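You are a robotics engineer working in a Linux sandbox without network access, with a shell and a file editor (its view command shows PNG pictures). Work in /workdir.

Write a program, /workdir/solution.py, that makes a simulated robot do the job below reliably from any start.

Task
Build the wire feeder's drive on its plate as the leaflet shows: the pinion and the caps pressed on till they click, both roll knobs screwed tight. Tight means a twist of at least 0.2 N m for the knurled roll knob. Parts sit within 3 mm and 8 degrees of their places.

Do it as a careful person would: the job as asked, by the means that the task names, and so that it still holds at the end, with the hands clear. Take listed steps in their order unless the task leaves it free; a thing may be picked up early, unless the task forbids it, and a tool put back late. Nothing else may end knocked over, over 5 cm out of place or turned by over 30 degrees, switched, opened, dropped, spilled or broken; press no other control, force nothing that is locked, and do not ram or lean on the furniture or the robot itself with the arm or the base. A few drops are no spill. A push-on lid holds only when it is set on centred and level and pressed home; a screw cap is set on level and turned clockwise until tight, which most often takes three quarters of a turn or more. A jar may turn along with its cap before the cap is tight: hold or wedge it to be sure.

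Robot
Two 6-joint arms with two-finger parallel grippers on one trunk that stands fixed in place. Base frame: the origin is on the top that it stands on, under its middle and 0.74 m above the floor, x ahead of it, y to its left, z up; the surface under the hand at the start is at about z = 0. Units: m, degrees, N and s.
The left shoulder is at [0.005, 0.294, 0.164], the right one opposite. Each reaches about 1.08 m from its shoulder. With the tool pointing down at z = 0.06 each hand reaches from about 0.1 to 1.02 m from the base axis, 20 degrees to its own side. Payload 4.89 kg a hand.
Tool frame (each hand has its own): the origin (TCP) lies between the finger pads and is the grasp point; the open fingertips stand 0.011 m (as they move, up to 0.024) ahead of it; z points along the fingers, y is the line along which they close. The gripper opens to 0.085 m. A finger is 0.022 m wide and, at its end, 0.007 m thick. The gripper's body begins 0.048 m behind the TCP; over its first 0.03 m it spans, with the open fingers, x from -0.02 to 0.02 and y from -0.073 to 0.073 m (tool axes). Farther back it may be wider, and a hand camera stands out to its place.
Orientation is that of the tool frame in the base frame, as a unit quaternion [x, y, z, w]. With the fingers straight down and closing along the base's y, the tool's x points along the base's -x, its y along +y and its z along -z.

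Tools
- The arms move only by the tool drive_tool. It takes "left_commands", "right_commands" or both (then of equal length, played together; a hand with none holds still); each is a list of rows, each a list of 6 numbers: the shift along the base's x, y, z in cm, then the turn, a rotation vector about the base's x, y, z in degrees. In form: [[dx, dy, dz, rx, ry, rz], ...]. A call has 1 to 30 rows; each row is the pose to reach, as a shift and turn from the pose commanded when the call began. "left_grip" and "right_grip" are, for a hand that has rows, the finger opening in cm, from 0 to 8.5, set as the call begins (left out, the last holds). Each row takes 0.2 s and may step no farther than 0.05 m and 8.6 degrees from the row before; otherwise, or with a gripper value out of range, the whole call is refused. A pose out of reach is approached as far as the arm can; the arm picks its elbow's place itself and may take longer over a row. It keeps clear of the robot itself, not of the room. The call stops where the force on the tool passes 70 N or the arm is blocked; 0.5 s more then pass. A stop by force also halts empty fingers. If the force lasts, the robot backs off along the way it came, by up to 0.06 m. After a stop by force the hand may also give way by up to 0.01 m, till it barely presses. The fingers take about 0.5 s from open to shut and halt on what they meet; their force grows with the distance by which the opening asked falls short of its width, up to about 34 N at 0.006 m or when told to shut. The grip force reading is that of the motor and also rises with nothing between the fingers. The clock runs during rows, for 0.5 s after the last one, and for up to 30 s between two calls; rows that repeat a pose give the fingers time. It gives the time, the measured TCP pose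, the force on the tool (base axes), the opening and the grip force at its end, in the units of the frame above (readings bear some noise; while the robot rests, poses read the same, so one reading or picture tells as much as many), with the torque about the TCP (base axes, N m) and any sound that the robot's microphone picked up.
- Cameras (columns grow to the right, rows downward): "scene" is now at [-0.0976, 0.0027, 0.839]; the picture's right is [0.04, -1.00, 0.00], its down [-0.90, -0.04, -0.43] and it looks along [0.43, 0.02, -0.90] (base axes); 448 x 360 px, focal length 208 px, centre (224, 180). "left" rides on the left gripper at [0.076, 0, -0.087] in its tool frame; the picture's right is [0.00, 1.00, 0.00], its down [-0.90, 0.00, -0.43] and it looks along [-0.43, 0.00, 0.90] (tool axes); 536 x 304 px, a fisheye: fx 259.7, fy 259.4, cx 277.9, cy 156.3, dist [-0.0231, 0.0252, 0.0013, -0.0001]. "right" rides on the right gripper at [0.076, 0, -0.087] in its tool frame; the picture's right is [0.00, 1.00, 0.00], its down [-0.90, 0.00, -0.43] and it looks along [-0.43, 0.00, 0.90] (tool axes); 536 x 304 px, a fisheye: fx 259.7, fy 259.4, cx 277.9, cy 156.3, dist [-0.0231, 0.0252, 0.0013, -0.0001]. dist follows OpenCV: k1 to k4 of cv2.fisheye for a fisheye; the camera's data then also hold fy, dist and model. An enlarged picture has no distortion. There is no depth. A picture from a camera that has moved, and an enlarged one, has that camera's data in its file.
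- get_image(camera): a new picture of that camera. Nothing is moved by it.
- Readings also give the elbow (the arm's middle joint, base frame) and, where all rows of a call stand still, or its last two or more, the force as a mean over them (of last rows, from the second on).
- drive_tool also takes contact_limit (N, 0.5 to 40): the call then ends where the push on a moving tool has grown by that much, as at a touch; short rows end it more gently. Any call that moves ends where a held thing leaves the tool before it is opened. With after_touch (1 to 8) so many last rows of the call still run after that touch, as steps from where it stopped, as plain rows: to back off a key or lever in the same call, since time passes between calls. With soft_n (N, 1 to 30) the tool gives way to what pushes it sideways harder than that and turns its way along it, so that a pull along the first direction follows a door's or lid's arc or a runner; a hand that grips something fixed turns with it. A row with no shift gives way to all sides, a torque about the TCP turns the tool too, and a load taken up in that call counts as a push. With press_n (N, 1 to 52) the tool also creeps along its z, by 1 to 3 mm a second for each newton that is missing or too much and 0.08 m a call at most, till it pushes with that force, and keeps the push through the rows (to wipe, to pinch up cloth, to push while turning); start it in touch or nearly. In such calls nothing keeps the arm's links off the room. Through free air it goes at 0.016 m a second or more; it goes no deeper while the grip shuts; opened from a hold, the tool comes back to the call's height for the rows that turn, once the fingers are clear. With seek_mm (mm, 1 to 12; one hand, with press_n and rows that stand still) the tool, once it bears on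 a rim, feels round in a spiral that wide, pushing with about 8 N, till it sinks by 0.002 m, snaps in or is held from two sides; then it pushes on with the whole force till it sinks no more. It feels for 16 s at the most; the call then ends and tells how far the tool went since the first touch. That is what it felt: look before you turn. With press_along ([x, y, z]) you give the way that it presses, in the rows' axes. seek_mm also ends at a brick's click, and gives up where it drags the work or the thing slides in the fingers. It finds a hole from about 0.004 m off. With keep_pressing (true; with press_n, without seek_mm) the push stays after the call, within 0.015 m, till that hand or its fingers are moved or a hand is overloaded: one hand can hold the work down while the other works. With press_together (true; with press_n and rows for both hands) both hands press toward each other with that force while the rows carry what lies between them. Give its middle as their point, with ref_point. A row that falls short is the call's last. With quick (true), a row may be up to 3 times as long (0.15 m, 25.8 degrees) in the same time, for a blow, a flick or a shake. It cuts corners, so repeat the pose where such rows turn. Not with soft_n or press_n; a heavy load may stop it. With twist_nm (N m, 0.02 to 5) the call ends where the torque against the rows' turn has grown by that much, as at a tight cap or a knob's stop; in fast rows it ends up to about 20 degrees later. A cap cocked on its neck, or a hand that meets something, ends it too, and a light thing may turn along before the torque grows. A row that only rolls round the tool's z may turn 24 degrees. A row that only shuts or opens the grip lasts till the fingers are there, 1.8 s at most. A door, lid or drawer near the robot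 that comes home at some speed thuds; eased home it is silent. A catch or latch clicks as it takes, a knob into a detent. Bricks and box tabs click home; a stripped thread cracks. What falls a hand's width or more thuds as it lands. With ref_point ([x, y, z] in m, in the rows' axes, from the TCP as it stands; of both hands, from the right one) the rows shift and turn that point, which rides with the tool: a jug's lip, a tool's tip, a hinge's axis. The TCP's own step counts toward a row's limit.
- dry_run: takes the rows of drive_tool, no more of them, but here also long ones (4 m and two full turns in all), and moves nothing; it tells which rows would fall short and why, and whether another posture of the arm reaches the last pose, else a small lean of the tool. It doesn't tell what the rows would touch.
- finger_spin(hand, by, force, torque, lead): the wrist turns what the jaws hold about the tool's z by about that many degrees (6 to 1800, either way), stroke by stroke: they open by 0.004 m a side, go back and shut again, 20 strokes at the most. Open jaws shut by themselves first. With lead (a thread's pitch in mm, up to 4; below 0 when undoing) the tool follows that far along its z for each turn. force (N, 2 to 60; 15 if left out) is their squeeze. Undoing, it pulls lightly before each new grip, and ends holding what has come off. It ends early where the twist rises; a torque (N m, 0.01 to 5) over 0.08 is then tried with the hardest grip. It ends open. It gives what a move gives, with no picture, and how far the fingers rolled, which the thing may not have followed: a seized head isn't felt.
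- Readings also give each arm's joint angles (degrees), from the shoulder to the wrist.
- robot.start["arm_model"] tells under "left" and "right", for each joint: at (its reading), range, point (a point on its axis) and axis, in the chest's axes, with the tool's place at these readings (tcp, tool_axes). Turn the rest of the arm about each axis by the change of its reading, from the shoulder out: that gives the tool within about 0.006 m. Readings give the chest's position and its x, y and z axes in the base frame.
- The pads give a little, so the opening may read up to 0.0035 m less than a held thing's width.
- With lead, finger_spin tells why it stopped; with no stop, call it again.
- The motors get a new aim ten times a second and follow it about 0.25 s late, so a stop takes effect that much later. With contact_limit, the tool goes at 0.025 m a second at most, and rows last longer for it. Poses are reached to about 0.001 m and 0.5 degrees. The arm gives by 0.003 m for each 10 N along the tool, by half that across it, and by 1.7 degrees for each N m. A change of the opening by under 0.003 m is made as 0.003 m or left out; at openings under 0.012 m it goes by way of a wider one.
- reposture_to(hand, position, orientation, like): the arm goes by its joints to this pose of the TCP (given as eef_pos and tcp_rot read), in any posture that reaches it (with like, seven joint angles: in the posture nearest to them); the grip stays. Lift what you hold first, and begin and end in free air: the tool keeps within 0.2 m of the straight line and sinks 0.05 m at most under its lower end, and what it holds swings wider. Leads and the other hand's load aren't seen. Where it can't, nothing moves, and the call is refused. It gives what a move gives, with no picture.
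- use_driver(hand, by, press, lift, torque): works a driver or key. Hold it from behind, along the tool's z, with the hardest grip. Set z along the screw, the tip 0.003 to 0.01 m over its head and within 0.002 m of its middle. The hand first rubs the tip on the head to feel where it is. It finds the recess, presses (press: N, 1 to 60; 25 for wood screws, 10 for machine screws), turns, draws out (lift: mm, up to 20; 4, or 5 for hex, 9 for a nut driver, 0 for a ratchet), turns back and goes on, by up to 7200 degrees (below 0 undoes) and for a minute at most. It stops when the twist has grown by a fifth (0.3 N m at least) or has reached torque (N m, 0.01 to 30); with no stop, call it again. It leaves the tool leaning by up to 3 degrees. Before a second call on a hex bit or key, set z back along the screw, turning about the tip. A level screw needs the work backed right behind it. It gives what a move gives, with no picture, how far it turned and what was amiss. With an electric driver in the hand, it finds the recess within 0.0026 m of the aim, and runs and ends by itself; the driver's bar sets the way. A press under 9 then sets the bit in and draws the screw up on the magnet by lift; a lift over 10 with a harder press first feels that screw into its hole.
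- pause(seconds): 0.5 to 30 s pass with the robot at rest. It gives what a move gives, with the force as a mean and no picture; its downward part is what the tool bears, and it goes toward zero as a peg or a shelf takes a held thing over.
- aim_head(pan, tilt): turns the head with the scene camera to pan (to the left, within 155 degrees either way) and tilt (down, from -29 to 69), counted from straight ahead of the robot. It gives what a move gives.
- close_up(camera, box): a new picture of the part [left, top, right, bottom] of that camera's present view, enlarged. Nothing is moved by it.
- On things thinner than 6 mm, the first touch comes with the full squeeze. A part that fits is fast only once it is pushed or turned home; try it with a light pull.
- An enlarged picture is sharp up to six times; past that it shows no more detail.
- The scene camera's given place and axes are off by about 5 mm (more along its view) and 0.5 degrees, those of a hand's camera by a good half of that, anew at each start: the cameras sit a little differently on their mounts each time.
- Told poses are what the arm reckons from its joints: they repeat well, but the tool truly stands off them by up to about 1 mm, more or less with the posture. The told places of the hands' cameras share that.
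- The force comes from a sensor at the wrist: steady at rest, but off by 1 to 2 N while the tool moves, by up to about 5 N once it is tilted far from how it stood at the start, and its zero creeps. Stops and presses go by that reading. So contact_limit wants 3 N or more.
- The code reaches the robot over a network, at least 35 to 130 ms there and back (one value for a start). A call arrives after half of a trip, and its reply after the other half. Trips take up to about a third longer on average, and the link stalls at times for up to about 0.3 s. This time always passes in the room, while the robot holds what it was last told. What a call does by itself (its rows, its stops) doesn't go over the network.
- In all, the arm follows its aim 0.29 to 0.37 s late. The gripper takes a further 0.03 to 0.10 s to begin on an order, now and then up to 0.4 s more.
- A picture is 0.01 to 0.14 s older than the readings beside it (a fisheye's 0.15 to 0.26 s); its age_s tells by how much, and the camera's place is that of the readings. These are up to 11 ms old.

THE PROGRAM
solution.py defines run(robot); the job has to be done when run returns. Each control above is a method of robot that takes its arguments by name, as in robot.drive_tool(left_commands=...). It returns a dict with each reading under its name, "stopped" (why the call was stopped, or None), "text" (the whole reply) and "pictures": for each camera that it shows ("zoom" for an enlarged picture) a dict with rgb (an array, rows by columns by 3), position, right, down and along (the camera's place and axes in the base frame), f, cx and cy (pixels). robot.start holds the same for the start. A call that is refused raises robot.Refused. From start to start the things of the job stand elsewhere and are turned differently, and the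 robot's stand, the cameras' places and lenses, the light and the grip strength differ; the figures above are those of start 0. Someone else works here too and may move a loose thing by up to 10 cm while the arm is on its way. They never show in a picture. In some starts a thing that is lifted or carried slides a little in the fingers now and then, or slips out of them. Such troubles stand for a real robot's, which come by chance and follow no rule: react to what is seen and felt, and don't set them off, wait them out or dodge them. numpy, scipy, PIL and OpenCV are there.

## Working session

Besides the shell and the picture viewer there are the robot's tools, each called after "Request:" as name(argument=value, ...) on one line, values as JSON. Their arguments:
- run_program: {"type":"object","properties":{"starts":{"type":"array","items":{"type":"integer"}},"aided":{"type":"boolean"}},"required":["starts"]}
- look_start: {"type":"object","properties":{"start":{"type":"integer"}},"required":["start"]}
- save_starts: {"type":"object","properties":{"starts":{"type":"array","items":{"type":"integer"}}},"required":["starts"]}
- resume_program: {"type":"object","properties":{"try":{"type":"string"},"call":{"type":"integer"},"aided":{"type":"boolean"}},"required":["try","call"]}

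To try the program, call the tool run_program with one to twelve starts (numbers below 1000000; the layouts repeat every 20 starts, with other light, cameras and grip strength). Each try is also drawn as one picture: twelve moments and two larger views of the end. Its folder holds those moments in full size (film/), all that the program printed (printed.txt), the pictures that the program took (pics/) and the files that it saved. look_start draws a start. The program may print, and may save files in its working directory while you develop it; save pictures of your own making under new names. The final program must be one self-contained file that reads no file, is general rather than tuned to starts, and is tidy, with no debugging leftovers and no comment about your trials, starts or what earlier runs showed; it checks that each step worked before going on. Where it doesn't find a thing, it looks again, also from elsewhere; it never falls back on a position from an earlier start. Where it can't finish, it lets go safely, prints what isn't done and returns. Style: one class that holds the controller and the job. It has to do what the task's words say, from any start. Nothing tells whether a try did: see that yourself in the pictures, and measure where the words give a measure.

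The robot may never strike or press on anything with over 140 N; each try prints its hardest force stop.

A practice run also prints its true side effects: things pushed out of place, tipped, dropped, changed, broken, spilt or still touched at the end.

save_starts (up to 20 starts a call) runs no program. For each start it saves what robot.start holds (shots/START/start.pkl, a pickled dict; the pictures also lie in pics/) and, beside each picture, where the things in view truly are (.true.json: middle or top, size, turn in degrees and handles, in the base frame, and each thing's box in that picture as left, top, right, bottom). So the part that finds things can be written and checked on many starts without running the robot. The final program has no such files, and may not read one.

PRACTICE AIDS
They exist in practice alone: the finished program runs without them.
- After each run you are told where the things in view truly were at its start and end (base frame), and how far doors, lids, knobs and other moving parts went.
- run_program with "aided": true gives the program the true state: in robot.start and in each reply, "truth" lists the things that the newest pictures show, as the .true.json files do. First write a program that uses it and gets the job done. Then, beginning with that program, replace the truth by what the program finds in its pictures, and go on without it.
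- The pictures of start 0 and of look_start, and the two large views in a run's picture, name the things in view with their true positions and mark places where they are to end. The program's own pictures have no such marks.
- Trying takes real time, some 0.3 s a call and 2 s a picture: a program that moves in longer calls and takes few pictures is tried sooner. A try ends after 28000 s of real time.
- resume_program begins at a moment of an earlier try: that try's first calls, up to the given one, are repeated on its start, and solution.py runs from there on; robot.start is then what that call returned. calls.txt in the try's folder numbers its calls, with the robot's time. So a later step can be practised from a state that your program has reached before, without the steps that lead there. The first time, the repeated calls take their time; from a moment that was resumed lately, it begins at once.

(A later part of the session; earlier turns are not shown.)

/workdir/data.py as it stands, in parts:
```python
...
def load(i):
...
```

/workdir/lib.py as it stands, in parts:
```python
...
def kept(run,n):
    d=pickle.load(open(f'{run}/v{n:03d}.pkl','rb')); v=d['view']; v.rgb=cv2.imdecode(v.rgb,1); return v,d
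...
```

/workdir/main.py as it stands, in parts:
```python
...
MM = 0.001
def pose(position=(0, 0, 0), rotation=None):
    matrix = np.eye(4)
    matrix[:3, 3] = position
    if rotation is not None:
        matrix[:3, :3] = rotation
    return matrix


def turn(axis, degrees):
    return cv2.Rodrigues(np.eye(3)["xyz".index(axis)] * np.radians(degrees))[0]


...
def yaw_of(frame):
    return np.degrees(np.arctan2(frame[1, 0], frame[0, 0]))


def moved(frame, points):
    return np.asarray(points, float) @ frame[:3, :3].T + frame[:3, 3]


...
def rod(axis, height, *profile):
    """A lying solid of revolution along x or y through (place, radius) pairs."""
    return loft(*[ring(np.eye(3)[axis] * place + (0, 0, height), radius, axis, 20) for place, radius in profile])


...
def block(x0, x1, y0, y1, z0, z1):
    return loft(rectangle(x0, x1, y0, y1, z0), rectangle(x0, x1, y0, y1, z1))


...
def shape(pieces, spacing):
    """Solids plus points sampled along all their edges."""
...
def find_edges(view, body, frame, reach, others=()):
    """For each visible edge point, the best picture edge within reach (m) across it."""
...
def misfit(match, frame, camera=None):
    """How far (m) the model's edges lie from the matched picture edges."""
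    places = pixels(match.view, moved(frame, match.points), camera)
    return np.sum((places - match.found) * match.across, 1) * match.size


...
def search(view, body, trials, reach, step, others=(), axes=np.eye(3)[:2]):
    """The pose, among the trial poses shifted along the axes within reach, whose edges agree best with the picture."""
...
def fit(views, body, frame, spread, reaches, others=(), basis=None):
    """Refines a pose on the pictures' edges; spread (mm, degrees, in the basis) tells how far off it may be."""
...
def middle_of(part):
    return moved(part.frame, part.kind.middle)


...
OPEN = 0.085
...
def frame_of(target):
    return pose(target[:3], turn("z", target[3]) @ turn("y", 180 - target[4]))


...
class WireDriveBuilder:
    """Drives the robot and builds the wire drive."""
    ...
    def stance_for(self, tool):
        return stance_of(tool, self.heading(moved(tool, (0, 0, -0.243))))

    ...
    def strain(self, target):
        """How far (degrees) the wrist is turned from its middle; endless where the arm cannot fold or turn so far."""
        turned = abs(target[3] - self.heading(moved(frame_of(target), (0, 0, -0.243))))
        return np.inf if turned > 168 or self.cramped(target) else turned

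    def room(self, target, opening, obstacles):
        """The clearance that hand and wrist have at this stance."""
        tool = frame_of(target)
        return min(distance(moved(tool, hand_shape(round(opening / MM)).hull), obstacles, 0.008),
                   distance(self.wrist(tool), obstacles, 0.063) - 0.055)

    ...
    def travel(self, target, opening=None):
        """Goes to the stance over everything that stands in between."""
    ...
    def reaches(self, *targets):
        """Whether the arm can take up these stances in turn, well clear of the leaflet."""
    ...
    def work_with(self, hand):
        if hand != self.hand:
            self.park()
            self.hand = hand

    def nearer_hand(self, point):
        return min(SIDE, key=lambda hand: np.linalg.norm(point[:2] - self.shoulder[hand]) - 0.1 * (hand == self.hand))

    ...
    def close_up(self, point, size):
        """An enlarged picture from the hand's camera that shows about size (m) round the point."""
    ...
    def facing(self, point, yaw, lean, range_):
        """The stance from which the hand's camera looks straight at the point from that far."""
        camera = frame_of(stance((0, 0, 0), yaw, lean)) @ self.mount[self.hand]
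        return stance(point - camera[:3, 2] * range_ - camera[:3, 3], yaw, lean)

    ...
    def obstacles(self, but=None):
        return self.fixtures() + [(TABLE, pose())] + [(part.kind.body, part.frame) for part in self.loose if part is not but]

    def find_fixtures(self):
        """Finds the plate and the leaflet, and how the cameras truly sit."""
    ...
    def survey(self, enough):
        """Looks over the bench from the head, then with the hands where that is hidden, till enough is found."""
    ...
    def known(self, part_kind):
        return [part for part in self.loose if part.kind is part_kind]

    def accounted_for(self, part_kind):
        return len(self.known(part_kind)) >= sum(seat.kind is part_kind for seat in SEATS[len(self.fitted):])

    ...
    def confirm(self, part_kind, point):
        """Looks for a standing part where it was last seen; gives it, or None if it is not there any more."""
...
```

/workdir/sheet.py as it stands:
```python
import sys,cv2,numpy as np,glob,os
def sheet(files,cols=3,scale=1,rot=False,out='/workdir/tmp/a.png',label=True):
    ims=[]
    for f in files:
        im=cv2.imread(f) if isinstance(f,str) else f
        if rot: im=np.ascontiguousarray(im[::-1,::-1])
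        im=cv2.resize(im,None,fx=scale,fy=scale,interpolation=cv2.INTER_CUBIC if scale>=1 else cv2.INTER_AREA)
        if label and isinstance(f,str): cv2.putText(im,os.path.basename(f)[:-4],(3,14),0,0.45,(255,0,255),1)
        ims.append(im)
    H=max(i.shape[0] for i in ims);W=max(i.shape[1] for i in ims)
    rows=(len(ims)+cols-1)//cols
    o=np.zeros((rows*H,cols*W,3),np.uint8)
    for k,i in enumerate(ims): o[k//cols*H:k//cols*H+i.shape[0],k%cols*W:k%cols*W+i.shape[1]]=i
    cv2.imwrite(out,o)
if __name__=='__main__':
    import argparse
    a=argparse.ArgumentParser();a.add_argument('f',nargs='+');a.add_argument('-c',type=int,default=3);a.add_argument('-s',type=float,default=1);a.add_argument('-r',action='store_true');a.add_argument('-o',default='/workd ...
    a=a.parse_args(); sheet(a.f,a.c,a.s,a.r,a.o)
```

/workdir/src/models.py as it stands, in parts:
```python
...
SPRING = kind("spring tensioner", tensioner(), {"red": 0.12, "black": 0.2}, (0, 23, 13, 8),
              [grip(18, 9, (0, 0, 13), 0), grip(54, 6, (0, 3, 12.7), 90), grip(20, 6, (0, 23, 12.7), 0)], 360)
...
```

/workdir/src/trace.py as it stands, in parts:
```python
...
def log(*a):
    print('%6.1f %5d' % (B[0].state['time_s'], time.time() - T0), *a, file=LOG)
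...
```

```bash
cd /workdir && cat show.sh lib.py; ls runs/022_start17 | head -20; cat runs/022_start17/printed.txt; grep -n "SEAT\|GAVE\|STAGED" runs/022_start17/log.txt
```

```text
#!/bin/sh
# show.sh run from to
sed -e 's/np.float64//g; s/np.int64//g' $1/log.txt | awk -v a=${2:-0} -v b=${3:-99999} '$1>=a && $1<=b' | grep -vE "${4:-^$}" | sed -e "s/'ODD'.*/ODD/; s/['(),]//g; s/  */ /g" | cut -c1-${5:-190}
import sys; sys.path.insert(0,'/workdir')
from main import *
import json,glob,pickle,os,time
from sheet import sheet
def lv(f):
    j=json.load(open(f[:-4]+'.json')); j['rgb']=cv2.imread(f)[...,::-1]; v=view_of(j); v.json=j; return v
def draw(view,body,frame,others=(),scale=1,im=None,col=(0,0,255)):
    if im is None: im=cv2.resize(np.ascontiguousarray(view.rgb[...,::-1]),None,fx=scale,fy=scale,interpolation=cv2.INTER_CUBIC)
    idx=contour(view,body,frame,others)
    for u,v in (pixels(view,moved(frame,body.points[idx]))+0.5)*scale-0.5:
        cv2.circle(im,(int(round(u*8)),int(round(v*8))),3,col,-1,cv2.LINE_AA,3)
    return im
PAL=np.array([(160,200,220),(255,255,255),(0,0,0),(40,160,200),(0,255,255),(60,100,200),(0,0,255),(0,200,0),(255,0,0)],np.uint8)
def handview(run,n,hand):
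    d=pickle.load(open(f'{run}/seat00.pkl','rb'))
    v=lv(f'{run}/pics/{n:03d}_zoom.png'); v.told=v.frame; v.frame=nudged(v.frame,d['mount_error'][hand]); return v,d
def looks(run):
    """numbers of wide hand-camera pictures, with the time"""
    t=[float(l.split()[1]) for l in open(run+'/calls.txt') if 'close_up' in l]
    fs=sorted(glob.glob(run+'/pics/*zoom.json'),key=lambda f:int(os.path.basename(f).split('_')[0]))
    lg={}
    for l in open(run+'/log.txt'):
        if ' look_at ' in l: lg[float(l.split()[0])]='left' if "'left'" in l else 'right'
    out=[]
    for f,tt in zip(fs,t):
        j=json.load(open(f))
        if j['position'][2]<0.5 and j['f']<520:
            k=min(lg,key=lambda x:abs(x-tt))
            if abs(k-tt)<1.5: out.append((int(os.path.basename(f).split('_')[0]),tt,lg[k]))
    return out
def kept(run,n):
    d=pickle.load(open(f'{run}/v{n:03d}.pkl','rb')); v=d['view']; v.rgb=cv2.imdecode(v.rgb,1); return v,d
class Fake(WireDriveBuilder):
    def __init__(self,d):
        self.hand=d['hand']; self.plate={h:d['plate'] for h in SIDE}; self.leaflet=[(LEAFLET_STAND,d['leaflet'])]
        self.fitted=SEATS[:d['fitted']]; self.loose=[]; self.unseen=np.zeros((0,3)); self.held=None; self.failed_grasps=[]; self.phantoms=[]; self.hints=[]; self.eyes=[]
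        self.astray=next((k for k in KINDS if k.name==d.get('astray')),None)
        self.shoulder={'left':np.array([0.06,0.42]),'right':np.array([0.06,-0.42])}
KN={k.name:k for k in KINDS}
def crop(run,n,k,frame,text,size=150,span=0.085):
    v,d=kept(run,n); m=moved(frame,k.middle); s=size/(span/pixel_size(v,m)); im=draw(v,k.body,frame,(),s); c=(pixels(v,m)*s).astype(int)
    c=np.clip(c,0,np.array(im.shape[1::-1])); h=size//2; im=cv2.copyMakeBorder(im,h,h,h,h,0)[c[1]:c[1]+size,c[0]:c[0]+size].copy()
    for i,t in enumerate(text.split('|')): cv2.putText(im,t,(2,11+12*i),0,0.4,(255,0,255))
    return im
calls.txt
film
film.png
log.txt
o001_observe.jpg
o002_observe.jpg
o003_observe.jpg
o004_observe.jpg
o005_observe.jpg
o006_observe.jpg
o007_observe.jpg
o008_observe.jpg
o009_observe.jpg
o010_observe.jpg
o011_observe.jpg
o012_pick.jpg
o013_aim.jpg
o014_seated.jpg
o015_observe.jpg
o016_pick.jpg
outlet guide: it does not go on to its place
left pressure arm: it slipped out of the fingers
left pressure arm: it does not go on to its place
right pressure arm: it slipped out of the fingers
left spring tensioner: it slipped out of the fingers
right spring tensioner: the hand was held up on its way
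right spring tensioner: it is no longer where it was seen
right spring tensioner: it slipped out of the fingers
left feed roll: it slipped out of the fingers
right feed roll: it slipped out of the fingers
gave up right feed roll
left pressure roll: it slipped out of the fingers
left pressure roll: it has shifted in the fingers
left pressure roll: it has shifted in the fingers
left pressure roll: it has shifted in the fingers
left pressure roll: it has shifted in the fingers
gave up left pressure roll
right pressure roll: it slipped out of the fingers
left roll knob: it slipped out of the fingers
left roll knob: it did not get tight
left roll knob: the hand was held up on its way
left roll knob: the hand was held up on its way
left roll knob: it did not get tight
gave up left roll knob
right roll knob: it slipped out of the fingers
left axle cap: it slipped out of the fingers
right axle cap: it slipped out of the fingers
left pivot cap: it slipped out of the fingers
right pivot cap: it slipped out of the fingers
The wire drive is built.
17:  71.2    73 SEAT 0 motor pinion
31: 114.8   113 SEAT 1 left roll gear
44: 148.9   148 SEAT 2 right roll gear
57: 188.7   186 SEAT 3 outlet guide
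97: 301.7   300 SEAT 4 centre guide
110: 338.7   338 SEAT 5 inlet guide
123: 374.4   369 SEAT 6 left pressure arm
131: 394.2   388 STAGED DROP left pressure arm 0.34 [377.3, 133.7, 156.9, -18.5, -0.0]
184: 603.7   647 SEAT 7 right pressure arm
192: 629.3   675 STAGED DROP right pressure arm 0.77 [346.7, -76.0, 156.7, 32.0, 0.0]
213: 729.9   810 SEAT 8 left spring tensioner
221: 749.6   829 STAGED DROP left spring tensioner 0.65 [417.6, -84.9, 151.5, 5.0, -0.1]
279: 963.5  1090 SEAT 9 right spring tensioner
321:1074.3  1222 STAGED DROP right spring tensioner 0.37 [383.8, 227.2, 105.5, -7.0, -0.0]
343:1149.9  1313 SEAT 10 left feed roll
351:1175.5  1342 STAGED DROP left feed roll 0.13 [330.1, -201.7, 80.4, 20.2, -0.2]
372:1230.2  1406 SEAT 11 right feed roll
383:1262.4  1443 STAGED DROP right feed roll 0.72 [300.1, 50.8, 144.4, -63.5, -0.0]
488:1582.7  1791 GAVE UP right feed roll no feed roll is to be seen
490:1587.0  1794 SEAT 12 left pressure roll
509:1632.3  1849 STAGED DROP left pressure roll 0.17 [419.4, -230.0, 85.6, -0.5, -0.1]
599:1856.4  2127 GAVE UP left pressure roll the left pressure roll could not be fitted
604:1872.8  2143 SEAT 13 right pressure roll
615:1900.8  2174 STAGED DROP right pressure roll 0.75 [357.8, -100.5, 146.1, 0.6, -0.1]
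648:1985.6  2260 SEAT 14 left roll knob
669:2038.9  2320 STAGED DROP left roll knob 0.12 [418.8, -243.8, 84.2, 6.2, 0.0]
780:2611.5  3046 GAVE UP left roll knob the left roll knob could not be fitted
782:2615.4  3050 SEAT 15 right roll knob
807:2689.8  3129 STAGED DROP right roll knob 0.62 [332.9, 57.4, 148.6, -33.6, 0.2]
861:3010.4  3553 SEAT 16 left axle cap
869:3031.8  3579 STAGED DROP left axle cap 0.49 [385.5, 197.1, 107.2, -13.6, 0.1]
936:3195.7  3788 SEAT 17 right axle cap
947:3226.5  3830 STAGED DROP right axle cap 0.3 [366.6, 122.1, 145.1, -27.2, -0.1]
970:3280.8  3904 SEAT 18 left pivot cap
993:3335.9  3975 STAGED DROP left pivot cap 0.33 [410.9, -185.3, 96.4, 13.9, 0.4]
1015:3394.7  4055 SEAT 19 right pivot cap
1040:3460.3  4129 STAGED DROP right pivot cap 0.21 [436.4, 284.7, 86.9, -1.3, 0.1]
```

```bash
cd /workdir && ./show.sh runs/022_start17 188 610 "observe|look_at" 230
```

```text
 188.7 186 SEAT 3 outlet guide
 192.0 190 find outlet guide [139.4 -130.3 12.9] tilt 0.0 score 0.63 truth [-0.4 0.3 0.1] 0 0.0
 192.0 190 plan_fitting [141.9 -123.1 36.5 71.0 0.0] 3.8 0.016
 195.2 193 locate pick o24 q 0.90 shift [-0.3 -0.7 -0.0] yaw -0.7 tilt 0.0 truth [-0.0 1.0 0.1] 0 0.7
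 200.0 196 feel_down -1.1 0.026
 203.0 198 pick 0.016
 212.9 209 locate aim o25 q 0.63 shift [-0.5 -0.0 3.4] yaw -0.0 tilt 0.3 truth [0.2 -0.4 -3.6] 0 1.0
 212.9 209 aim [310.6 -81.8 99.3 -90.2 0.1] 3.4
 218.2 214 feel_down 6.0 0.016
 220.6 217 call drive_tool 10 None None [310.5 -80.4 102.4] [-2.6 2.1 9.9] 0.016
 223.0 219 call drive_tool 10 None None [310.5 -80.4 102.4] [-1.8 2.4 7.3] 0.016
 225.4 222 locate aim o26 q 0.63 shift [0.0 -0.0 0.7] yaw -0.0 tilt 0.5 truth [-0.4 -0.4 -3.5] 0 0.0
 225.4 222 aim [310.6 -81.8 98.6 -90.2 -0.0] 2.8
 228.6 225 feel_down 4.0 0.016
 233.9 231 call drive_tool 10 stopped in row 8 right hand: it sank and bears again or is held from two sides; the commanded pose is now the measured one None None [310.0 -79.6 102.6] [-0.1 -0.8 1.6] 0.016
 236.3 236 locate aim o27 q 0.63 shift [0.1 -0.0 0.2] yaw 0.0 tilt 0.2 truth [-0.0 -0.2 -4.5] 0 -0.0
 236.3 236 aim [310.5 -82.0 98.5 -90.2 -0.1] 2.6
 241.5 241 feel_down 7.4 0.016
 247.8 248 call drive_tool 10 stopped in row 8 right hand: it sank and bears again or is held from two sides; the commanded pose is now the measured one None None [310.0 -79.0 102.7] [-0.2 -1.4 1.0] 0.016
 250.2 250 call drive_tool 10 None None [310.1 -79.0 102.6] [-1.6 -2.3 8.5] 0.016
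 251.4 252 !! insert RuntimeError it does not go on to its place
 254.2 255 spare_place [491.0 -298.4 32.2 0.0 -0.1] 0.0
 262.7 262 feel_down 9.3 0.016
 265.9 265 set_aside [491.4 -298.2 81.5 -0.2 0.1]
 268.4 267 let_go 
 268.4 267 recover 
 271.4 271 find outlet guide [484.9 -298.9 12.9] tilt 0.0 score 0.72 truth [0.1 0.9 0.1] 0 0.0
 271.4 271 plan_fitting [492.6 -298.9 36.5 -0.0 0.0] 4.0 0.016
 275.4 275 locate pick o29 q 0.89 shift [-0.5 -0.2 -0.0] yaw -0.4 tilt 0.0 truth [0.5 1.1 0.1] 0 0.4
 280.2 279 feel_down -1.1 0.0255
 283.2 281 pick 0.016
 290.1 289 locate aim o30 q 0.70 shift [-0.4 0.0 2.0] yaw 0.0 tilt 0.4 truth [-0.7 1.4 -1.7] 0 0.8
 290.1 289 aim [310.2 -81.6 100.8 -90.2 0.2] 4.9
 295.6 295 feel_down 1.3 0.016
 300.4 299 locate seated o31 q 0.82 shift [0.0 0.0 -0.2] yaw 0.2 tilt 0.3 truth [0.0 1.0 -0.2] 0 -0.0
 300.4 299 seated True
 301.7 300 SEAT 4 centre guide
 308.6 307 find centre guide [237.0 -202.7 13.4] tilt 0.0 score 0.73 truth [1.0 0.7 0.6] 0 -180.0
 308.6 308 plan_fitting [237.0 -202.7 37.5 92.0 0.0] 3.3 0.012
 312.9 311 locate pick o33 q 0.95 shift [0.7 -0.8 0.0] yaw 0.1 tilt 0.0 truth [0.4 1.5 0.6] 0 179.9
 317.7 316 feel_down -1.0 0.022
 320.7 319 pick 0.012
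 326.8 327 locate aim o34 q 0.77 shift [-0.5 0.0 -0.2] yaw 0.0 tilt 0.3 truth [0.2 1.3 0.6] 0 -179.2
 326.8 327 aim [310.4 -1.9 104.1 89.8 -0.1] 3.2
 332.5 333 feel_down -0.8 0.012
 337.4 337 locate seated o35 q 0.98 shift [-0.2 -0.1 0.1] yaw -0.3 tilt 0.5 truth [0.1 1.8 0.1] 0 -179.5
 337.4 337 seated True
 338.7 338 SEAT 5 inlet guide
 347.8 346 find inlet guide [260.5 177.9 12.9] tilt 0.0 score 0.77 truth [0.5 -0.9 0.1] 0 -1.0
 347.8 347 plan_fitting [256.9 184.6 36.5 -62.0 0.0] 3.6 0.016
 351.6 350 locate pick o37 q 0.89 shift [0.6 0.3 0.0] yaw -0.4 tilt 0.0 truth [-0.0 -1.1 0.1] 0 -0.6
 357.1 352 feel_down -1.5 0.0265
 360.1 355 pick 0.016
 365.6 361 locate aim o38 q 0.74 shift [0.0 -0.0 -1.2] yaw -0.0 tilt 0.3 truth [-0.1 -0.5 1.0] 0 -0.2
 365.6 361 aim [309.4 79.7 103.1 -89.8 -0.4] 7.8
 369.0 364 feel_down -0.6 0.016
 373.2 368 locate seated o39 q 0.97 shift [-0.1 0.0 -0.4] yaw 0.1 tilt 0.2 truth [-0.2 -0.0 0.8] 0 -0.3
 373.2 368 seated True
 374.4 369 SEAT 6 left pressure arm
 378.1 373 find left pressure arm [409.2 201.1 16.4] tilt 0.0 score 0.72 truth [-0.2 -1.1 0.6] 0 -0.5
 378.1 377 plan_fitting [401.0 183.7 38.5 -10.0 0.0] 3.9 0.008
 383.9 380 locate pick o41 q 0.81 shift [0.2 -0.5 -0.1] yaw 0.1 tilt 0.0 truth [-0.3 -0.6 0.7] 0 -0.6
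 388.7 383 feel_down -0.6 0.0185
 391.6 385 pick 0.008
 394.2 388 STAGED DROP left pressure arm 0.34 [377.3 133.7 156.9 -18.5 -0.0]
 396.0 389 call drive_tool None thud None [376.9 134.0 156.8] [-0.1 0.2 0.0] 0.02
 399.0 390 !! call RuntimeError it slipped out of the fingers
 401.8 392 let_go 
 404.5 407 recover cpu 11.8
 434.9 453 examine left pressure arm [371.7 151.5 16.4] tilt 0.0 score 0.78 truth [-1.7 -0.5 1.6] 4 -0.2 cpu 23.2
 434.9 453 find left pressure arm [371.7 151.5 16.4] tilt 0.0 score 0.78 truth [-1.7 -0.5 1.6] 4 -0.2 cpu 23.2
 434.9 460 plan_fitting [355.7 141.0 38.5 -70.0 0.0] 3.5 0.008
 450.3 463 locate pick o45 q 0.56 shift [-0.4 -0.3 0.0] yaw -0.4 tilt 0.0 truth [-1.5 -0.1 1.5] 4 0.3
 455.8 466 feel_down -1.1 0.018
 458.8 470 pick 0.008
 463.4 476 locate aim o46 q 0.85 shift [1.8 0.1 -1.7] yaw 1.2 tilt 0.5 truth [-1.0 0.1 3.6] 2 -0.3
 463.4 476 aim [329.1 38.3 105.7 -66.1 -0.3] 5.5
 470.2 482 feel_down 13.0 0.008
 472.6 485 call drive_tool 10 None None [329.5 37.7 117.1] [-0.7 -0.2 8.3] 0.008
 475.0 488 call drive_tool 10 None None [329.5 37.6 116.7] [1.5 0.8 8.6] 0.008
 477.5 492 locate aim o47 q 0.73 shift [1.0 -0.3 -1.8] yaw 2.5 tilt 0.1 truth [-1.8 -0.2 5.2] 4 -1.7
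 477.5 492 aim [328.2 38.7 107.7 -68.6 -0.4] 6.9
 481.8 496 feel_down 13.6 0.008
 493.6 510 call drive_tool 10 stopped in row 8 left hand: it sank and bears again or is held from two sides; the commanded pose is now the measured one None None [327.9 38.0 118.8] [1.2 0.3 2.0] 0.008
 496.0 513 call drive_tool 10 None None [327.9 37.8 118.4] [-1.3 1.6 8.4] 0.008
 498.5 517 locate aim o48 q 0.66 shift [0.8 -1.0 -1.2] yaw 3.8 tilt 0.1 truth [-2.0 0.7 6.4] 5 -2.1
 498.5 517 aim [327.4 40.1 108.9 -72.4 -0.4] 6.0
 504.0 523 feel_down 12.7 0.008
 521.5 544 call drive_tool 10 None None [329.8 39.1 118.7] [-2.9 -1.8 5.7] 0.008
 523.9 547 call drive_tool 10 None None [330.0 39.4 118.3] [-5.1 -1.4 8.8] 0.008
 525.0 549 !! insert RuntimeError it does not go on to its place
 526.7 551 spare_place [396.7 187.5 43.4 -20.0 -0.3] 0.1
 535.0 560 feel_down -0.4 0.008
 538.0 562 set_aside [396.8 187.5 82.2 -20.0 -0.1]
 540.6 564 let_go 
 540.6 564 recover 
 560.2 604 examine left pressure arm [397.9 207.3 16.4] tilt 0.0 score 0.84 truth [0.1 -1.3 0.6] 0 0.1 cpu 24.4
 560.2 604 find left pressure arm [397.9 207.3 16.4] tilt 0.0 score 0.84 truth [0.1 -1.3 0.6] 0 0.1 cpu 24.4
 560.2 612 plan_fitting [397.0 188.1 38.5 -10.0 0.0] 3.9 0.008
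 577.6 616 locate pick o51 q 0.83 shift [-0.2 -0.2 -0.1] yaw -0.0 tilt 0.0 truth [0.3 -1.0 0.7] 0 0.1
 582.4 620 feel_down -1.0 0.0185
 585.4 624 pick 0.008
 590.3 632 locate aim o52 q 0.92 shift [0.5 0.3 -1.3] yaw 0.3 tilt 0.1 truth [-0.7 -0.3 2.0] 0 -0.4
 590.3 632 aim [329.6 38.1 105.2 -58.9 0.1] 4.0
 597.8 641 feel_down -0.9 0.008
 602.5 647 locate seated o53 q 0.68 shift [0.0 0.2 0.2] yaw -0.2 tilt 0.1 truth [-0.4 -0.7 0.7] 0 0.0
 602.5 647 seated True
 603.7 647 SEAT 7 right pressure arm
```

```bash
cd /workdir && ls -d runs/* | tr '\n' ' '; cat > tmp/st.py <<'E'
import glob,re,sys,numpy as np,ast
rows=[]
for f in sorted(glob.glob('runs/0*/log.txt')):
    if int(f[5:8])<int(sys.argv[1]): continue
    L=[re.sub(r'np\.(float|int)64','',l) for l in open(f)]
    aim=None;first=False
    for i,l in enumerate(L):
        if ' SEAT ' in l: seat=l.split('SEAT')[1].strip(); aim=None
        if re.search(r'  pick 0',l): first=True; aim=None
        if 'locate aim' in l and first:
            m=re.search(r"q ([\d.]+) shift (\[.*?\]) yaw (\S+) tilt (\S+) truth \((\[.*?\])",l)
            m2=re.search(r"aim \((\[.*?\])",L[i+1])
            first=False
            if m and m2: aim=(float(m[1]),eval(m[2]),eval(m[5]),eval(m2[1])); tries=0
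        elif 'locate aim' in l and aim: tries+=1
        if 'locate seated' in l and aim:
            m=re.search(r"q ([\d.]+) shift (\[.*?\]) yaw (\S+) tilt (\S+) truth \((\[.*?\])",l)
            if m and np.linalg.norm(eval(m[5]))<4:
                e=np.array(aim[2])-np.array(eval(m[5]))*(1,1,0); yaw=np.radians(aim[3][3]); a=np.array([np.cos(yaw),np.sin(yaw),0]); b=np.array([-a[1],a[0],0])
                rows.append((f[5:-8],seat,aim[0],aim[1][2],e@a,e@b,e[2],tries))
            aim=None
import collections
print(len(rows))
by=collections.defaultdict(list)
for r in rows: by[re.sub(r'^\d+ (left |right )?','',r[1])].append(r[2:])
for k,v in by.items():
    v=np.array(v); print('%-18s n=%3d q %.2f zshift %.1f±%.1f  err ahead %.1f±%.1f side %.1f±%.1f z %.1f±%.1f retries %d'%(k,len(v),v[:,0].mean(),*[x for c in (1,2,3,4) for x in (v[:,c].mean(),v[:,c].std())],(v[:,5]>0).sum()))
v=np.array([r[2:] for r in rows])
import matplotlib; matplotlib.use('Agg'); import matplotlib.pyplot as P
E
sed -i '$d' tmp/st.py; cat >> tmp/st.py <<'E'
for lo,hi in ((-20,-5),(-5,-3),(-3,-2),(-2,-1),(-1,0),(0,1),(1,2),(2,9)):
    s=v[(v[:,1]>=lo)&(v[:,1]<hi)]
    if len(s): print(lo,hi,len(s),'zshift %.1f ahead %.2f±%.2f zerr %.2f±%.2f'%(s[:,1].mean(),s[:,2].mean(),s[:,2].std(),s[:,4].mean(),s[:,4].std()))
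print('true slides',sorted(np.round(v[:,1]+v[:,4],1))[:25])
E
python tmp/st.py 15
```

```text
runs/002_start1 runs/003_start5 runs/004_start5 runs/005_start5 runs/006_start5 runs/007_start5 runs/008_start5 runs/009_start18 runs/010_start18 runs/011_start18 runs/012_start18 runs/013_start18 runs/014_start0 runs/014_start1 runs/014_start2 runs/014_start3 runs/015_start10 runs/015_start11 runs/015_start4 runs/015_start5 runs/015_start6 runs/015_start7 runs/015_start8 runs/015_start9 runs/016_start0 runs/016_start2 runs/016_start5 runs/016_start7 runs/017_start0 runs/017_start2 runs/017_start3 runs/017_start7 runs/018_start12 runs/018_start13 runs/018_start3 runs/018_start7 runs/019_start1 runs/019_start14 runs/019_start15 runs/019_start4 runs/020_start1 runs/020_start14 runs/020_start4 runs/021_start1 runs/021_start14 runs/021_start6 runs/021_start9 runs/022_start10 runs/022_start17 runs/022_start2 runs/022_start8 148
motor pinion       n= 24 q 0.76 zshift -0.3±1.5  err ahead 0.1±0.5 side -0.2±0.4 z 0.2±0.8 retries 0
roll gear          n= 39 q 0.85 zshift -0.3±0.7  err ahead 0.3±0.7 side 0.2±0.4 z 0.4±0.9 retries 0
outlet guide       n= 20 q 0.74 zshift -0.6±2.0  err ahead -0.1±0.8 side -0.2±0.4 z 0.3±1.4 retries 3
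centre guide       n= 19 q 0.87 zshift -0.4±0.6  err ahead -0.1±0.8 side 0.1±0.5 z 0.6±0.8 retries 2
inlet guide        n= 16 q 0.72 zshift -1.0±0.8  err ahead -0.3±0.5 side -0.0±0.3 z 1.2±0.8 retries 0
pressure arm       n=  8 q 0.84 zshift -0.7±0.9  err ahead -0.1±0.6 side 0.1±0.5 z 1.0±1.2 retries 0
spring tensioner   n=  8 q 0.74 zshift -0.3±0.9  err ahead 0.7±1.0 side 0.2±0.7 z 0.5±1.0 retries 3
feed roll          n=  5 q 0.83 zshift -0.3±0.7  err ahead 0.6±1.0 side 0.1±0.3 z 0.1±0.8 retries 0
pressure roll      n=  3 q 0.81 zshift -0.4±0.1  err ahead 0.1±0.2 side -0.0±0.3 z 0.6±0.5 retries 0
roll knob          n=  3 q 0.93 zshift -0.4±0.5  err ahead -0.3±0.1 side -0.2±0.2 z 0.4±0.3 retries 0
axle cap           n=  3 q 0.94 zshift -0.3±0.7  err ahead -0.2±0.8 side -0.1±0.1 z 0.3±0.8 retries 2
-20 -5 3 zshift -5.8 ahead -1.28±0.64 zerr 1.37±1.05
-3 -2 3 zshift -2.3 ahead -0.83±0.12 zerr 2.57±0.40
-2 -1 24 zshift -1.4 ahead -0.37±0.49 zerr 1.57±0.49
-1 0 68 zshift -0.5 ahead 0.04±0.62 zerr 0.65±0.52
0 1 39 zshift 0.2 ahead 0.38±0.71 zerr -0.04±0.53
1 2 8 zshift 1.2 ahead 1.14±0.66 zerr -1.38±0.33
2 9 3 zshift 2.4 ahead 0.85±0.90 zerr -2.33±0.45
true slides [np.float64(-6.7), np.float64(-3.4), np.float64(-3.3), np.float64(-0.7), np.float64(-0.7), np.float64(-0.6), np.float64(-0.6), np.float64(-0.6), np.float64(-0.5), np.float64(-0.4), np.float64(-0.4), np.float64(-0.4), np.float64(-0.4), np.float64(-0.4), np.float64(-0.4), np.float64(-0.4), np.float64(-0.4), np.float64(-0.4), np.float64(-0.4), np.float64(-0.4), np.float64(-0.4), np.float64(-0.3), np.float64(-0.3), np.float64(-0.3), np.float64(-0.3)]
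```

```bash
cd /workdir && ./show.sh runs/022_start17 729 1150 "observe" 200 | grep -v "look_at" ; python - <<'E'
from lib import *
prev=None
for f in sorted(glob.glob('runs/022_start17/v*.pkl')):
    d=pickle.load(open(f,'rb'))
    for t in d['truth']:
        if t['name']=='inlet wire guide':
            c=np.round(np.array(t['centre'])*1000)
            if prev is None or np.abs(c-prev).max()>2: print(f[-8:],d['fitted'],c,t['tilt'])
            prev=c
E
```

```text
 729.9 810 SEAT 8 left spring tensioner
 734.4 815 find spring tensioner [490.0 -389.5 11.9] tilt 0.0 score 0.57 truth [2.0 1.5 0.1] 0 0.7
 734.4 815 plan_fitting [487.5 -390.1 33.4 14.3 0.0] 3.7 0.018000000000000002
 737.9 819 locate pick o63 q 0.78 shift [0.8 -0.1 -0.0] yaw 0.3 tilt 0.0 truth [1.2 1.6 0.1] 0 0.4
 742.6 822 feel_down -1.0 0.0285
 745.6 825 pick 0.018
 749.6 829 STAGED DROP left spring tensioner 0.65 [417.6 -84.9 151.5 5.0 -0.1]
 754.4 833 !! call RuntimeError it slipped out of the fingers
 757.2 836 let_go 
 760.5 855 recover cpu 14.0
 801.1 924 examine spring tensioner [467.0 -80.2 11.9] tilt 0.0 score 0.62 truth [2.0 4.2 -1.9] 90 85.2 cpu 35.7
 801.1 924 find spring tensioner [467.0 -80.2 11.9] tilt 0.0 score 0.62 truth [2.0 4.2 -1.9] 90 85.2 cpu 35.7
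 801.1 924 plan_fitting none
 801.1 933 plan_moving [467.0 -80.6 25.1 -0.2 0.0] 0.3 0.054 0.01
 824.6 938 locate pick o67 q 0.62 shift [1.6 2.4 0.0] yaw -6.9 tilt 0.0 truth [0.7 1.8 -1.9] 90 92.2
 829.4 942 feel_down -1.3 0.0635
 832.4 946 pick 0.0565
 832.4 946 spare_place [435.9 -283.7 25.0 0.0 -0.0] 0.1
 840.0 954 feel_down 4.9 0.0565
 843.0 956 set_aside [436.0 -284.0 69.8 0.2 0.2]
 855.4 979 examine spring tensioner [436.4 -284.1 9.6] tilt 89.4 score 0.75 truth [0.6 1.1 0.4] 90 171.0 cpu 13.6
 855.4 979 find spring tensioner [436.4 -284.1 9.6] tilt 89.4 score 0.75 truth [0.6 1.1 0.4] 90 171.0 cpu 13.6
 855.4 979 plan_fitting none
 855.4 979 reaches NO [[449.1 -284.0 19.5 1.9 -50.0]]
 855.4 979 reaches NO [[447.2 -284.1 21.4 1.9 -40.0]]
 855.4 979 reaches NO [[445.0 -284.2 21.0 1.9 -60.0]]
 855.4 985 plan_moving [442.5 -285.2 25.3 -8.1 -40.0] -5.8 0.054 0.01
 871.6 992 locate pick o70 q 0.82 shift [-0.2 0.0 0.6] yaw -0.4 tilt 92.3 truth [0.8 1.1 0.4] 90 -146.3
 876.4 996 feel_down -0.8 0.0645
 880.8 999 pick 0.0573
 880.8 1000 reaches NO [[421.2 -278.5 23.4 -20.0 45.0]]
 880.8 1000 spare_place [423.7 -273.8 23.4 -40.0 45.0] 12.7
 889.7 1008 feel_down 3.8 0.0573
 892.7 1010 set_aside [424.4 -273.6 67.2 -40.0 45.0]
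 906.8 1035 examine spring tensioner [437.8 -284.5 11.9] tilt 0.0 score 0.72 truth [-0.8 2.5 0.1] 180 -179.7 cpu 13.4
 906.8 1035 find spring tensioner [437.8 -284.5 11.9] tilt 0.0 score 0.72 truth [-0.8 2.5 0.1] 180 -179.7 cpu 13.4
 906.8 1041 plan_fitting [439.6 -282.6 33.4 44.7 0.0] 3.6 0.018000000000000002
 919.6 1046 locate pick o73 q 0.78 shift [-1.2 1.0 -0.0] yaw 0.3 tilt 0.0 truth [0.4 1.4 0.1] 180 180.0
 925.0 1049 feel_down -1.1 0.0275
 928.2 1052 pick 0.018
 937.3 1060 locate aim o74 q 0.83 shift [0.0 -1.0 0.3] yaw 0.0 tilt 0.3 truth [-1.3 1.8 -0.6] 180 -179.6
 937.3 1060 aim [379.4 81.2 99.3 179.7 0.4] 3.6
 942.6 1065 feel_down 11.5 0.018
 945.0 1067 call drive_tool 10 None None [379.9 81.1 110.5] [-0.8 -0.8 9.2] 0.018
 947.5 1072 locate aim o75 q 0.80 shift [0.0 -0.0 0.1] yaw 0.0 tilt 0.5 truth [-1.0 1.9 -0.4] 179 -179.5
 947.5 1072 aim [379.3 81.4 99.1 179.8 0.5] 3.4
 952.9 1078 feel_down 11.5 0.018
 957.6 1084 call drive_tool 10 stopped in row 8 right hand: it sank and bears again or is held from two sides; the commanded pose is now the measured one None None [380.6 81.6 99.4] [-0.1 0.3 1.2] 0.0
 962.2 1089 locate seated o76 q 0.71 shift [0.0 -0.1 -0.2] yaw -0.1 tilt 0.1 truth [0.2 1.9 -0.2] 180 -179.7
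 962.2 1089 seated True
 963.5 1090 SEAT 9 right spring tensioner
 981.9 1119 examine spring tensioner [350.4 353.3 11.9] tilt 179.7 score 0.83 truth [-0.4 -0.3 0.1] 0 -179.4 cpu 12.2
 981.9 1119 find spring tensioner [350.4 353.3 11.9] tilt 179.7 score 0.83 truth [-0.4 -0.3 0.1] 0 -179.4 cpu 12.2
 981.9 1119 plan_fitting none
 981.9 1119 reaches NO [[364.1 349.5 20.5 -15.6 -60.0]]
 981.9 1119 reaches NO [[362.2 350.0 23.2 -15.6 -50.0]]
 981.9 1124 reaches NO [[361.1 350.3 24.5 164.4 45.0]]
 981.9 1124 plan_moving [352.9 360.7 22.5 74.4 -60.0] -17.2 0.054 0.01
 993.8 1126 call drive_tool None stopped in row 12 left hand: the arm was blocked forearm on something outside; the commanded pose is now the measured one None None [416.4 428.0 165.5] [-0.4 0.6 -0.3]
 993.8 1126 !! travel RuntimeError the hand was held up on its way
 993.8 1126 !! pick RuntimeError the hand was held up on its way
 996.3 1128 let_go 
1001.2 1138 recover cpu 4.8
1020.0 1163 examine spring tensioner [350.3 354.5 11.9] tilt 0.0 score 0.8 truth [-0.3 -1.5 0.1] 0 0.4 cpu 9.7
1020.0 1163 find spring tensioner [350.3 354.5 11.9] tilt 0.0 score 0.8 truth [-0.3 -1.5 0.1] 0 0.4 cpu 9.7
1020.0 1166 plan_fitting [347.8 355.2 33.4 -15.4 0.0] 3.7 0.018000000000000002
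1028.0 1169 locate pick o82 q 0.01 shift [4.3 6.2 -0.0] yaw 8.1 tilt 0.0 truth [34.4 44.9 0.1] 0 -3.7
1028.0 1169 !! pick RuntimeError it is no longer where it was seen
1030.8 1170 let_go 
1033.5 1178 recover cpu 4.8
1051.0 1203 examine spring tensioner [388.5 406.4 11.9] tilt 0.0 score 0.79 truth [0.5 -0.4 0.1] 0 -0.1 cpu 12.0
1051.0 1203 find spring tensioner [388.5 406.4 11.9] tilt 0.0 score 0.79 truth [0.5 -0.4 0.1] 0 -0.1 cpu 12.0
1051.0 1207 plan_fitting [385.9 406.9 33.4 -10.9 0.0] 3.7 0.018000000000000002
1063.4 1211 locate pick o86 q 0.80 shift [-0.4 0.3 0.0] yaw 0.3 tilt 0.0 truth [0.9 -0.7 0.1] 0 -0.4
1068.1 1215 feel_down -0.4 0.0285
1071.1 1219 pick 0.018
1074.3 1222 STAGED DROP right spring tensioner 0.37 [383.8 227.2 105.5 -7.0 -0.0]
1079.1 1226 !! call RuntimeError it slipped out of the fingers
1081.8 1228 let_go 
1084.8 1236 recover cpu 4.7
1102.5 1269 examine spring tensioner [386.3 227.8 11.9] tilt 0.0 score 0.77 truth [0.7 -0.8 0.1] 0 0.3 cpu 18.5
1102.5 1269 find spring tensioner [386.3 227.8 11.9] tilt 0.0 score 0.77 truth [0.7 -0.8 0.1] 0 0.3 cpu 18.5
1102.5 1276 plan_fitting [383.7 228.1 33.4 -6.3 0.0] 4.0 0.018000000000000002
1121.0 1282 locate pick o90 q 0.79 shift [-0.6 -0.1 0.0] yaw 0.4 tilt 0.0 truth [1.3 -0.8 0.1] 0 -0.2
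1125.8 1285 feel_down -1.4 0.0285
1128.8 1288 pick 0.018
1135.3 1297 locate aim o91 q 0.77 shift [-0.1 -0.1 -0.0] yaw -0.0 tilt 0.5 truth [1.2 -0.4 0.6] 0 -0.2
1135.3 1297 aim [380.5 -79.7 98.7 0.2 0.1] 3.8
1141.5 1304 feel_down 2.8 0.018
1143.8 1306 call drive_tool 10 None None [380.3 -81.3 98.7] [-2.1 -0.7 9.4] 0.018
1148.6 1312 locate seated o92 q 0.73 shift [0.1 -0.2 0.8] yaw -2.0 tilt 0.4 truth [-0.1 -1.6 -0.4] 0 1.8
1148.6 1312 seated True
1149.9 1313 SEAT 10 left feed roll
v001.pkl 0 [261. 177.  13.] 0
v038.pkl 5 [310.  72.  93.] 0
v039.pkl 5 [310.  73.  79.] 0
v104.pkl 11 [240. 219.   8.] 90
```

```bash
cd /workdir && cat > tmp/ten.py <<'E'
from lib import *
def model(h,rodz=None,knobz=None):
    return shape(block(-8.7, 8.7, -11.75, 11.75, 0, 23.75) + rod(1, h, (-24, 4.6), (-11.75, 4.6)) + rod(1, h, (11.75, 3.5), (16.5, 3.5)) + rod(1, h, (17.2, 10), (29.2, 10)),1.2)
H=[10.5,11,11.5,11.9,12.3,12.7,13.2,13.7]; M=[model(h) for h in H]
for f in sorted(glob.glob('runs/022*/o*_pick.jpg')):
    run,n=f.rsplit('/',1)[0],int(f.rsplit('/o',1)[1][:3])
    d=pickle.load(open(f'{run}/v{n:03d}.pkl','rb'))
    if d['kind']!='spring tensioner' or abs(d['out'][2,2])<0.9: continue
    v,d=kept(run,n); fr=d['out']
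    if fr[2,2]<0: fr=fr@pose(SPRING.middle,turn('y',180))@pose(-SPRING.middle)
    t=min((t for t in d['truth'] if t['name']=='spring tensioner'),key=lambda t:np.linalg.norm(t['centre']-moved(fr,SPRING.middle)))
    out=[]
    for m in M:
        f2,q=fit([v],m,fr,(3,3,0.3,0,0,4),(1.5,1.2,0.8,0.6)); mt=find_edges(v,m,f2,0.8*MM); e=np.abs(misfit(mt,f2))
        out.append(np.mean(mt.weight*np.exp(-(e/0.25e-3)**2)))
    print(run[5:],n,t['tilt'],np.round(t['size'],4),np.round(out,2),H[int(np.argmax(out))])
E
python tmp/ten.py
```

```text
022_start10 62 0 [0.021 0.056 0.024] [0.42 0.41 0.47 0.5  0.46 0.43 0.47 0.47] 11.9
022_start10 66 0 [0.021 0.056 0.024] [0.43 0.41 0.47 0.5  0.47 0.44 0.49 0.48] 11.9
022_start10 71 0 [0.021 0.056 0.024] [0.5  0.5  0.5  0.5  0.51 0.52 0.52 0.52] 13.2
022_start10 74 0 [0.021 0.056 0.024] [0.51 0.5  0.45 0.47 0.49 0.51 0.53 0.5 ] 13.2
022_start10 78 0 [0.021 0.056 0.024] [0.51 0.51 0.51 0.49 0.45 0.41 0.43 0.44] 10.5
022_start17 63 0 [0.021 0.056 0.024] [0.53 0.52 0.48 0.48 0.5  0.52 0.54 0.48] 13.2
022_start17 67 90 [0.021 0.056 0.024] [0.46 0.48 0.43 0.38 0.34 0.36 0.35 0.32] 11
022_start17 73 180 [0.021 0.056 0.024] [0.47 0.52 0.55 0.57 0.57 0.56 0.54 0.5 ] 12.3
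022_start17 82 0 [0.021 0.056 0.024] [0.01 0.01 0.01 0.01 0.01 0.01 0.01 0.01] 13.7
022_start17 86 0 [0.021 0.056 0.024] [0.48 0.52 0.49 0.49 0.5  0.49 0.52 0.52] 13.7
022_start17 90 0 [0.021 0.056 0.024] [0.46 0.49 0.47 0.48 0.48 0.49 0.52 0.52] 13.7
022_start2 55 0 [0.021 0.056 0.024] [0.53 0.51 0.49 0.49 0.53 0.55 0.55 0.5 ] 13.2
022_start2 59 180 [0.021 0.056 0.024] [0.48 0.5  0.51 0.52 0.52 0.49 0.47 0.46] 11.9
022_start2 65 0 [0.021 0.056 0.024] [0.43 0.43 0.49 0.49 0.46 0.45 0.49 0.5 ] 13.7
022_start2 69 0 [0.021 0.056 0.024] [0.43 0.44 0.5  0.52 0.47 0.44 0.48 0.49] 11.9
022_start8 69 0 [0.021 0.056 0.024] [0.54 0.53 0.5  0.51 0.54 0.56 0.56 0.52] 13.2
022_start8 73 180 [0.021 0.056 0.024] [0.41 0.45 0.5  0.52 0.51 0.5  0.49 0.48] 11.9
022_start8 79 0 [0.021 0.056 0.024] [0.48 0.5  0.46 0.47 0.47 0.5  0.53 0.52] 13.2
022_start8 83 0 [0.021 0.056 0.024] [0.37 0.37 0.36 0.33 0.29 0.28 0.29 0.26] 11
```

```bash
cd /workdir && cat mkdev.py build.py; cp main.py solution.py; cat >> solution.py <<'E'

import pickle
def run(robot):
    b = WireDriveBuilder(robot)
    b.find_fixtures()
    b.survey(lambda: b.accounted_for(SPRING))
    n = 0
    for part in b.known(SPRING):
        part = b.confirm(SPRING, middle_of(part))
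        point = middle_of(part); b.work_with(b.nearer_hand(point))
        for rel in (0, 90, 180, 270):
            for lean, rng in ((48, 0.17), (40, 0.17), (25, 0.17)):
                t = b.stance_for(frame_of(b.facing(point, yaw_of(part.frame) + rel, lean, rng)))
                if np.isfinite(b.strain(t)) and b.room(t, OPEN, b.obstacles()) > 0.005 and b.reaches(t):
                    b.travel(t, OPEN)
                    v = b.close_up(point, 0.075)
                    pickle.dump(dict(view=Record(frame=v.frame, focal=v.focal, centre=v.centre, lens=None, rgb=cv2.imencode('.png', v.rgb)[1], robot=v.robot, cache={}), out=part.frame), open('v%03d.pkl' % n, 'wb'))
                    print(n, rel, lean); n += 1
                    break
E
```

```text
import sys,subprocess
subprocess.run('python build.py models vision control',shell=True)
a=dict(x.split('=') for x in sys.argv[1:])
open('solution.py','w').write(open('main.py').read()+open('src/trace.py').read()+'RESUME=%r\nLAST=%s\nDROPS=%s\n'%(a.get('resume'),a.get('last'),a.get('drops','{}')))
import sys
parts=[open('/workdir/geo.py').read()]+[open(f'/workdir/src/{n}.py').read() for n in sys.argv[1:] or ('models','vision','control')]
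open('/workdir/main.py','w').write(''.join(parts))
```

Request:
run_program(starts=[17,10], aided=true)

```text
start 17: the program crashed; ended at 116 s after 56 calls; force stops 0; side effects: none; picture: runs/023_start17/film.png
truly, at the start (base frame, m): centre wire guide middle [0.238, -0.202, 0.014], turned -88.0 degrees; inlet wire guide middle [0.261, 0.177, 0.013], turned -63.0 degrees; outlet wire guide middle [0.139, -0.13, 0.013], turned -109.0 degrees; roll gear middle [0.205, 0.112, 0.005], turned -82.0 degrees; grooved feed roll middle [0.325, 0.276, 0.007], turned -53.0 degrees; plain pressure roll middle [0.214, 0.242, 0.007], turned -98.0 degrees; left pressure arm middle [0.409, 0.2, 0.017], turned -64.0 degrees; spring tensioner middle [0.35, 0.353, 0.012], turned -105.0 degrees; roll gear middle [0.32, -0.125, 0.005], turned -57.0 degrees; grooved feed roll middle [0.336, -0.235, 0.007], turned -105.0 degrees; plain pressure roll middle [0.214, -0.259, 0.007], turned -115.0 degrees; right pressure arm middle [0.414, -0.211, 0.017], turned -106.0 degrees; spring tensioner middle [0.492, -0.388, 0.012], turned -75.0 degrees; motor pinion middle [0.323, 0.16, 0.011], turned -79.0 degrees; knurled roll knob middle [0.157, 0.257, 0.009], turned -115.0 degrees; axle cap middle [0.439, 0.351, 0.007], turned -102.0 degrees
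truly, at the end (base frame, m): centre wire guide middle [0.238, -0.202, 0.014], turned -88.0 degrees; inlet wire guide middle [0.261, 0.177, 0.013], turned -63.0 degrees; outlet wire guide middle [0.139, -0.13, 0.013], turned -109.0 degrees; roll gear middle [0.205, 0.112, 0.005], turned -82.0 degrees; grooved feed roll middle [0.325, 0.276, 0.007], turned -53.0 degrees; plain pressure roll middle [0.214, 0.242, 0.007], turned -98.0 degrees; left pressure arm middle [0.409, 0.2, 0.017], turned -64.0 degrees; spring tensioner middle [0.35, 0.353, 0.012], turned -105.0 degrees; roll gear middle [0.32, -0.125, 0.005], turned -57.0 degrees; grooved feed roll middle [0.336, -0.235, 0.007], turned -105.0 degrees; plain pressure roll middle [0.214, -0.259, 0.007], turned -115.0 degrees; right pressure arm middle [0.414, -0.211, 0.017], turned -106.0 degrees; spring tensioner middle [0.492, -0.388, 0.012], turned -75.0 degrees; motor pinion middle [0.323, 0.16, 0.011], turned -79.0 degrees; knurled roll knob middle [0.157, 0.257, 0.009], turned -115.0 degrees; axle cap middle [0.439, 0.351, 0.007], turned -102.0 degrees
0 0 48
1 90 25
2 180 48
3 270 48
Traceback (most recent call last):
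  File "solution.py", line 1567, in run
    b.travel(t, OPEN)
    ~~~~~~~~^^^^^^^^^
  File "solution.py", line 958, in travel
    check(arrived or almost and self.move(target), "the hand was held up on its way")
    ~~~~~^^^^^^^^^^^^^^^^^^^^^^^^^^^^^^^^^^^^^^^^^^^^^^^^^^^^^^^^^^^^^^^^^^^^^^^^^^^^
  File "solution.py", line 824, in check
    raise RuntimeError(trouble)
RuntimeError: the hand was held up on its way

start 10: the program crashed; ended at 113 s after 56 calls; force stops 0; side effects: none; picture: runs/023_start10/film.png
truly, at the start (base frame, m): centre wire guide middle [0.157, -0.061, 0.014], turned -103.0 degrees; inlet wire guide middle [0.174, 0.182, 0.013], turned -96.0 degrees; outlet wire guide middle [0.221, -0.288, 0.013], turned -97.0 degrees; roll gear middle [0.443, 0.104, 0.005], turned -99.0 degrees; grooved feed roll middle [0.335, 0.234, 0.007], turned -90.0 degrees; plain pressure roll middle [0.348, 0.32, 0.007], turned -94.0 degrees; left pressure arm middle [0.442, 0.222, 0.017], turned -62.0 degrees; spring tensioner middle [0.248, 0.438, 0.012], turned -102.0 degrees; roll gear middle [0.43, -0.064, 0.005], turned -97.0 degrees; grooved feed roll middle [0.312, -0.244, 0.007], turned -80.0 degrees; plain pressure roll middle [0.35, -0.312, 0.007], turned -120.0 degrees; right pressure arm middle [0.399, -0.161, 0.017], turned -127.0 degrees; spring tensioner middle [0.486, -0.403, 0.012], turned -115.0 degrees; motor pinion middle [0.293, 0.147, 0.011], turned -116.0 degrees; knurled roll knob middle [0.183, 0.267, 0.009], turned -70.0 degrees; axle cap middle [0.436, 0.365, 0.007], turned -56.0 degrees
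truly, at the end (base frame, m): centre wire guide middle [0.157, -0.061, 0.014], turned -103.0 degrees; inlet wire guide middle [0.174, 0.182, 0.013], turned -96.0 degrees; outlet wire guide middle [0.221, -0.288, 0.013], turned -97.0 degrees; roll gear middle [0.443, 0.104, 0.005], turned -99.0 degrees; grooved feed roll middle [0.335, 0.234, 0.007], turned -90.0 degrees; plain pressure roll middle [0.348, 0.32, 0.007], turned -94.0 degrees; left pressure arm middle [0.442, 0.222, 0.017], turned -62.0 degrees; spring tensioner middle [0.248, 0.438, 0.012], turned -102.0 degrees; roll gear middle [0.43, -0.064, 0.005], turned -97.0 degrees; grooved feed roll middle [0.312, -0.244, 0.007], turned -80.0 degrees; plain pressure roll middle [0.35, -0.312, 0.007], turned -120.0 degrees; right pressure arm middle [0.399, -0.161, 0.017], turned -127.0 degrees; spring tensioner middle [0.486, -0.403, 0.012], turned -115.0 degrees; motor pinion middle [0.293, 0.147, 0.011], turned -116.0 degrees; knurled roll knob middle [0.183, 0.267, 0.009], turned -70.0 degrees; axle cap middle [0.436, 0.365, 0.007], turned -56.0 degrees
0 0 25
1 270 48
2 0 40
Traceback (most recent call last):
  File "solution.py", line 1567, in run
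    b.travel(t, OPEN)
    ~~~~~~~~^^^^^^^^^
  File "solution.py", line 958, in travel
    check(arrived or almost and self.move(target), "the hand was held up on its way")
    ~~~~~^^^^^^^^^^^^^^^^^^^^^^^^^^^^^^^^^^^^^^^^^^^^^^^^^^^^^^^^^^^^^^^^^^^^^^^^^^^^
  File "solution.py", line 824, in check
    raise RuntimeError(trouble)
RuntimeError: the hand was held up on its way
```

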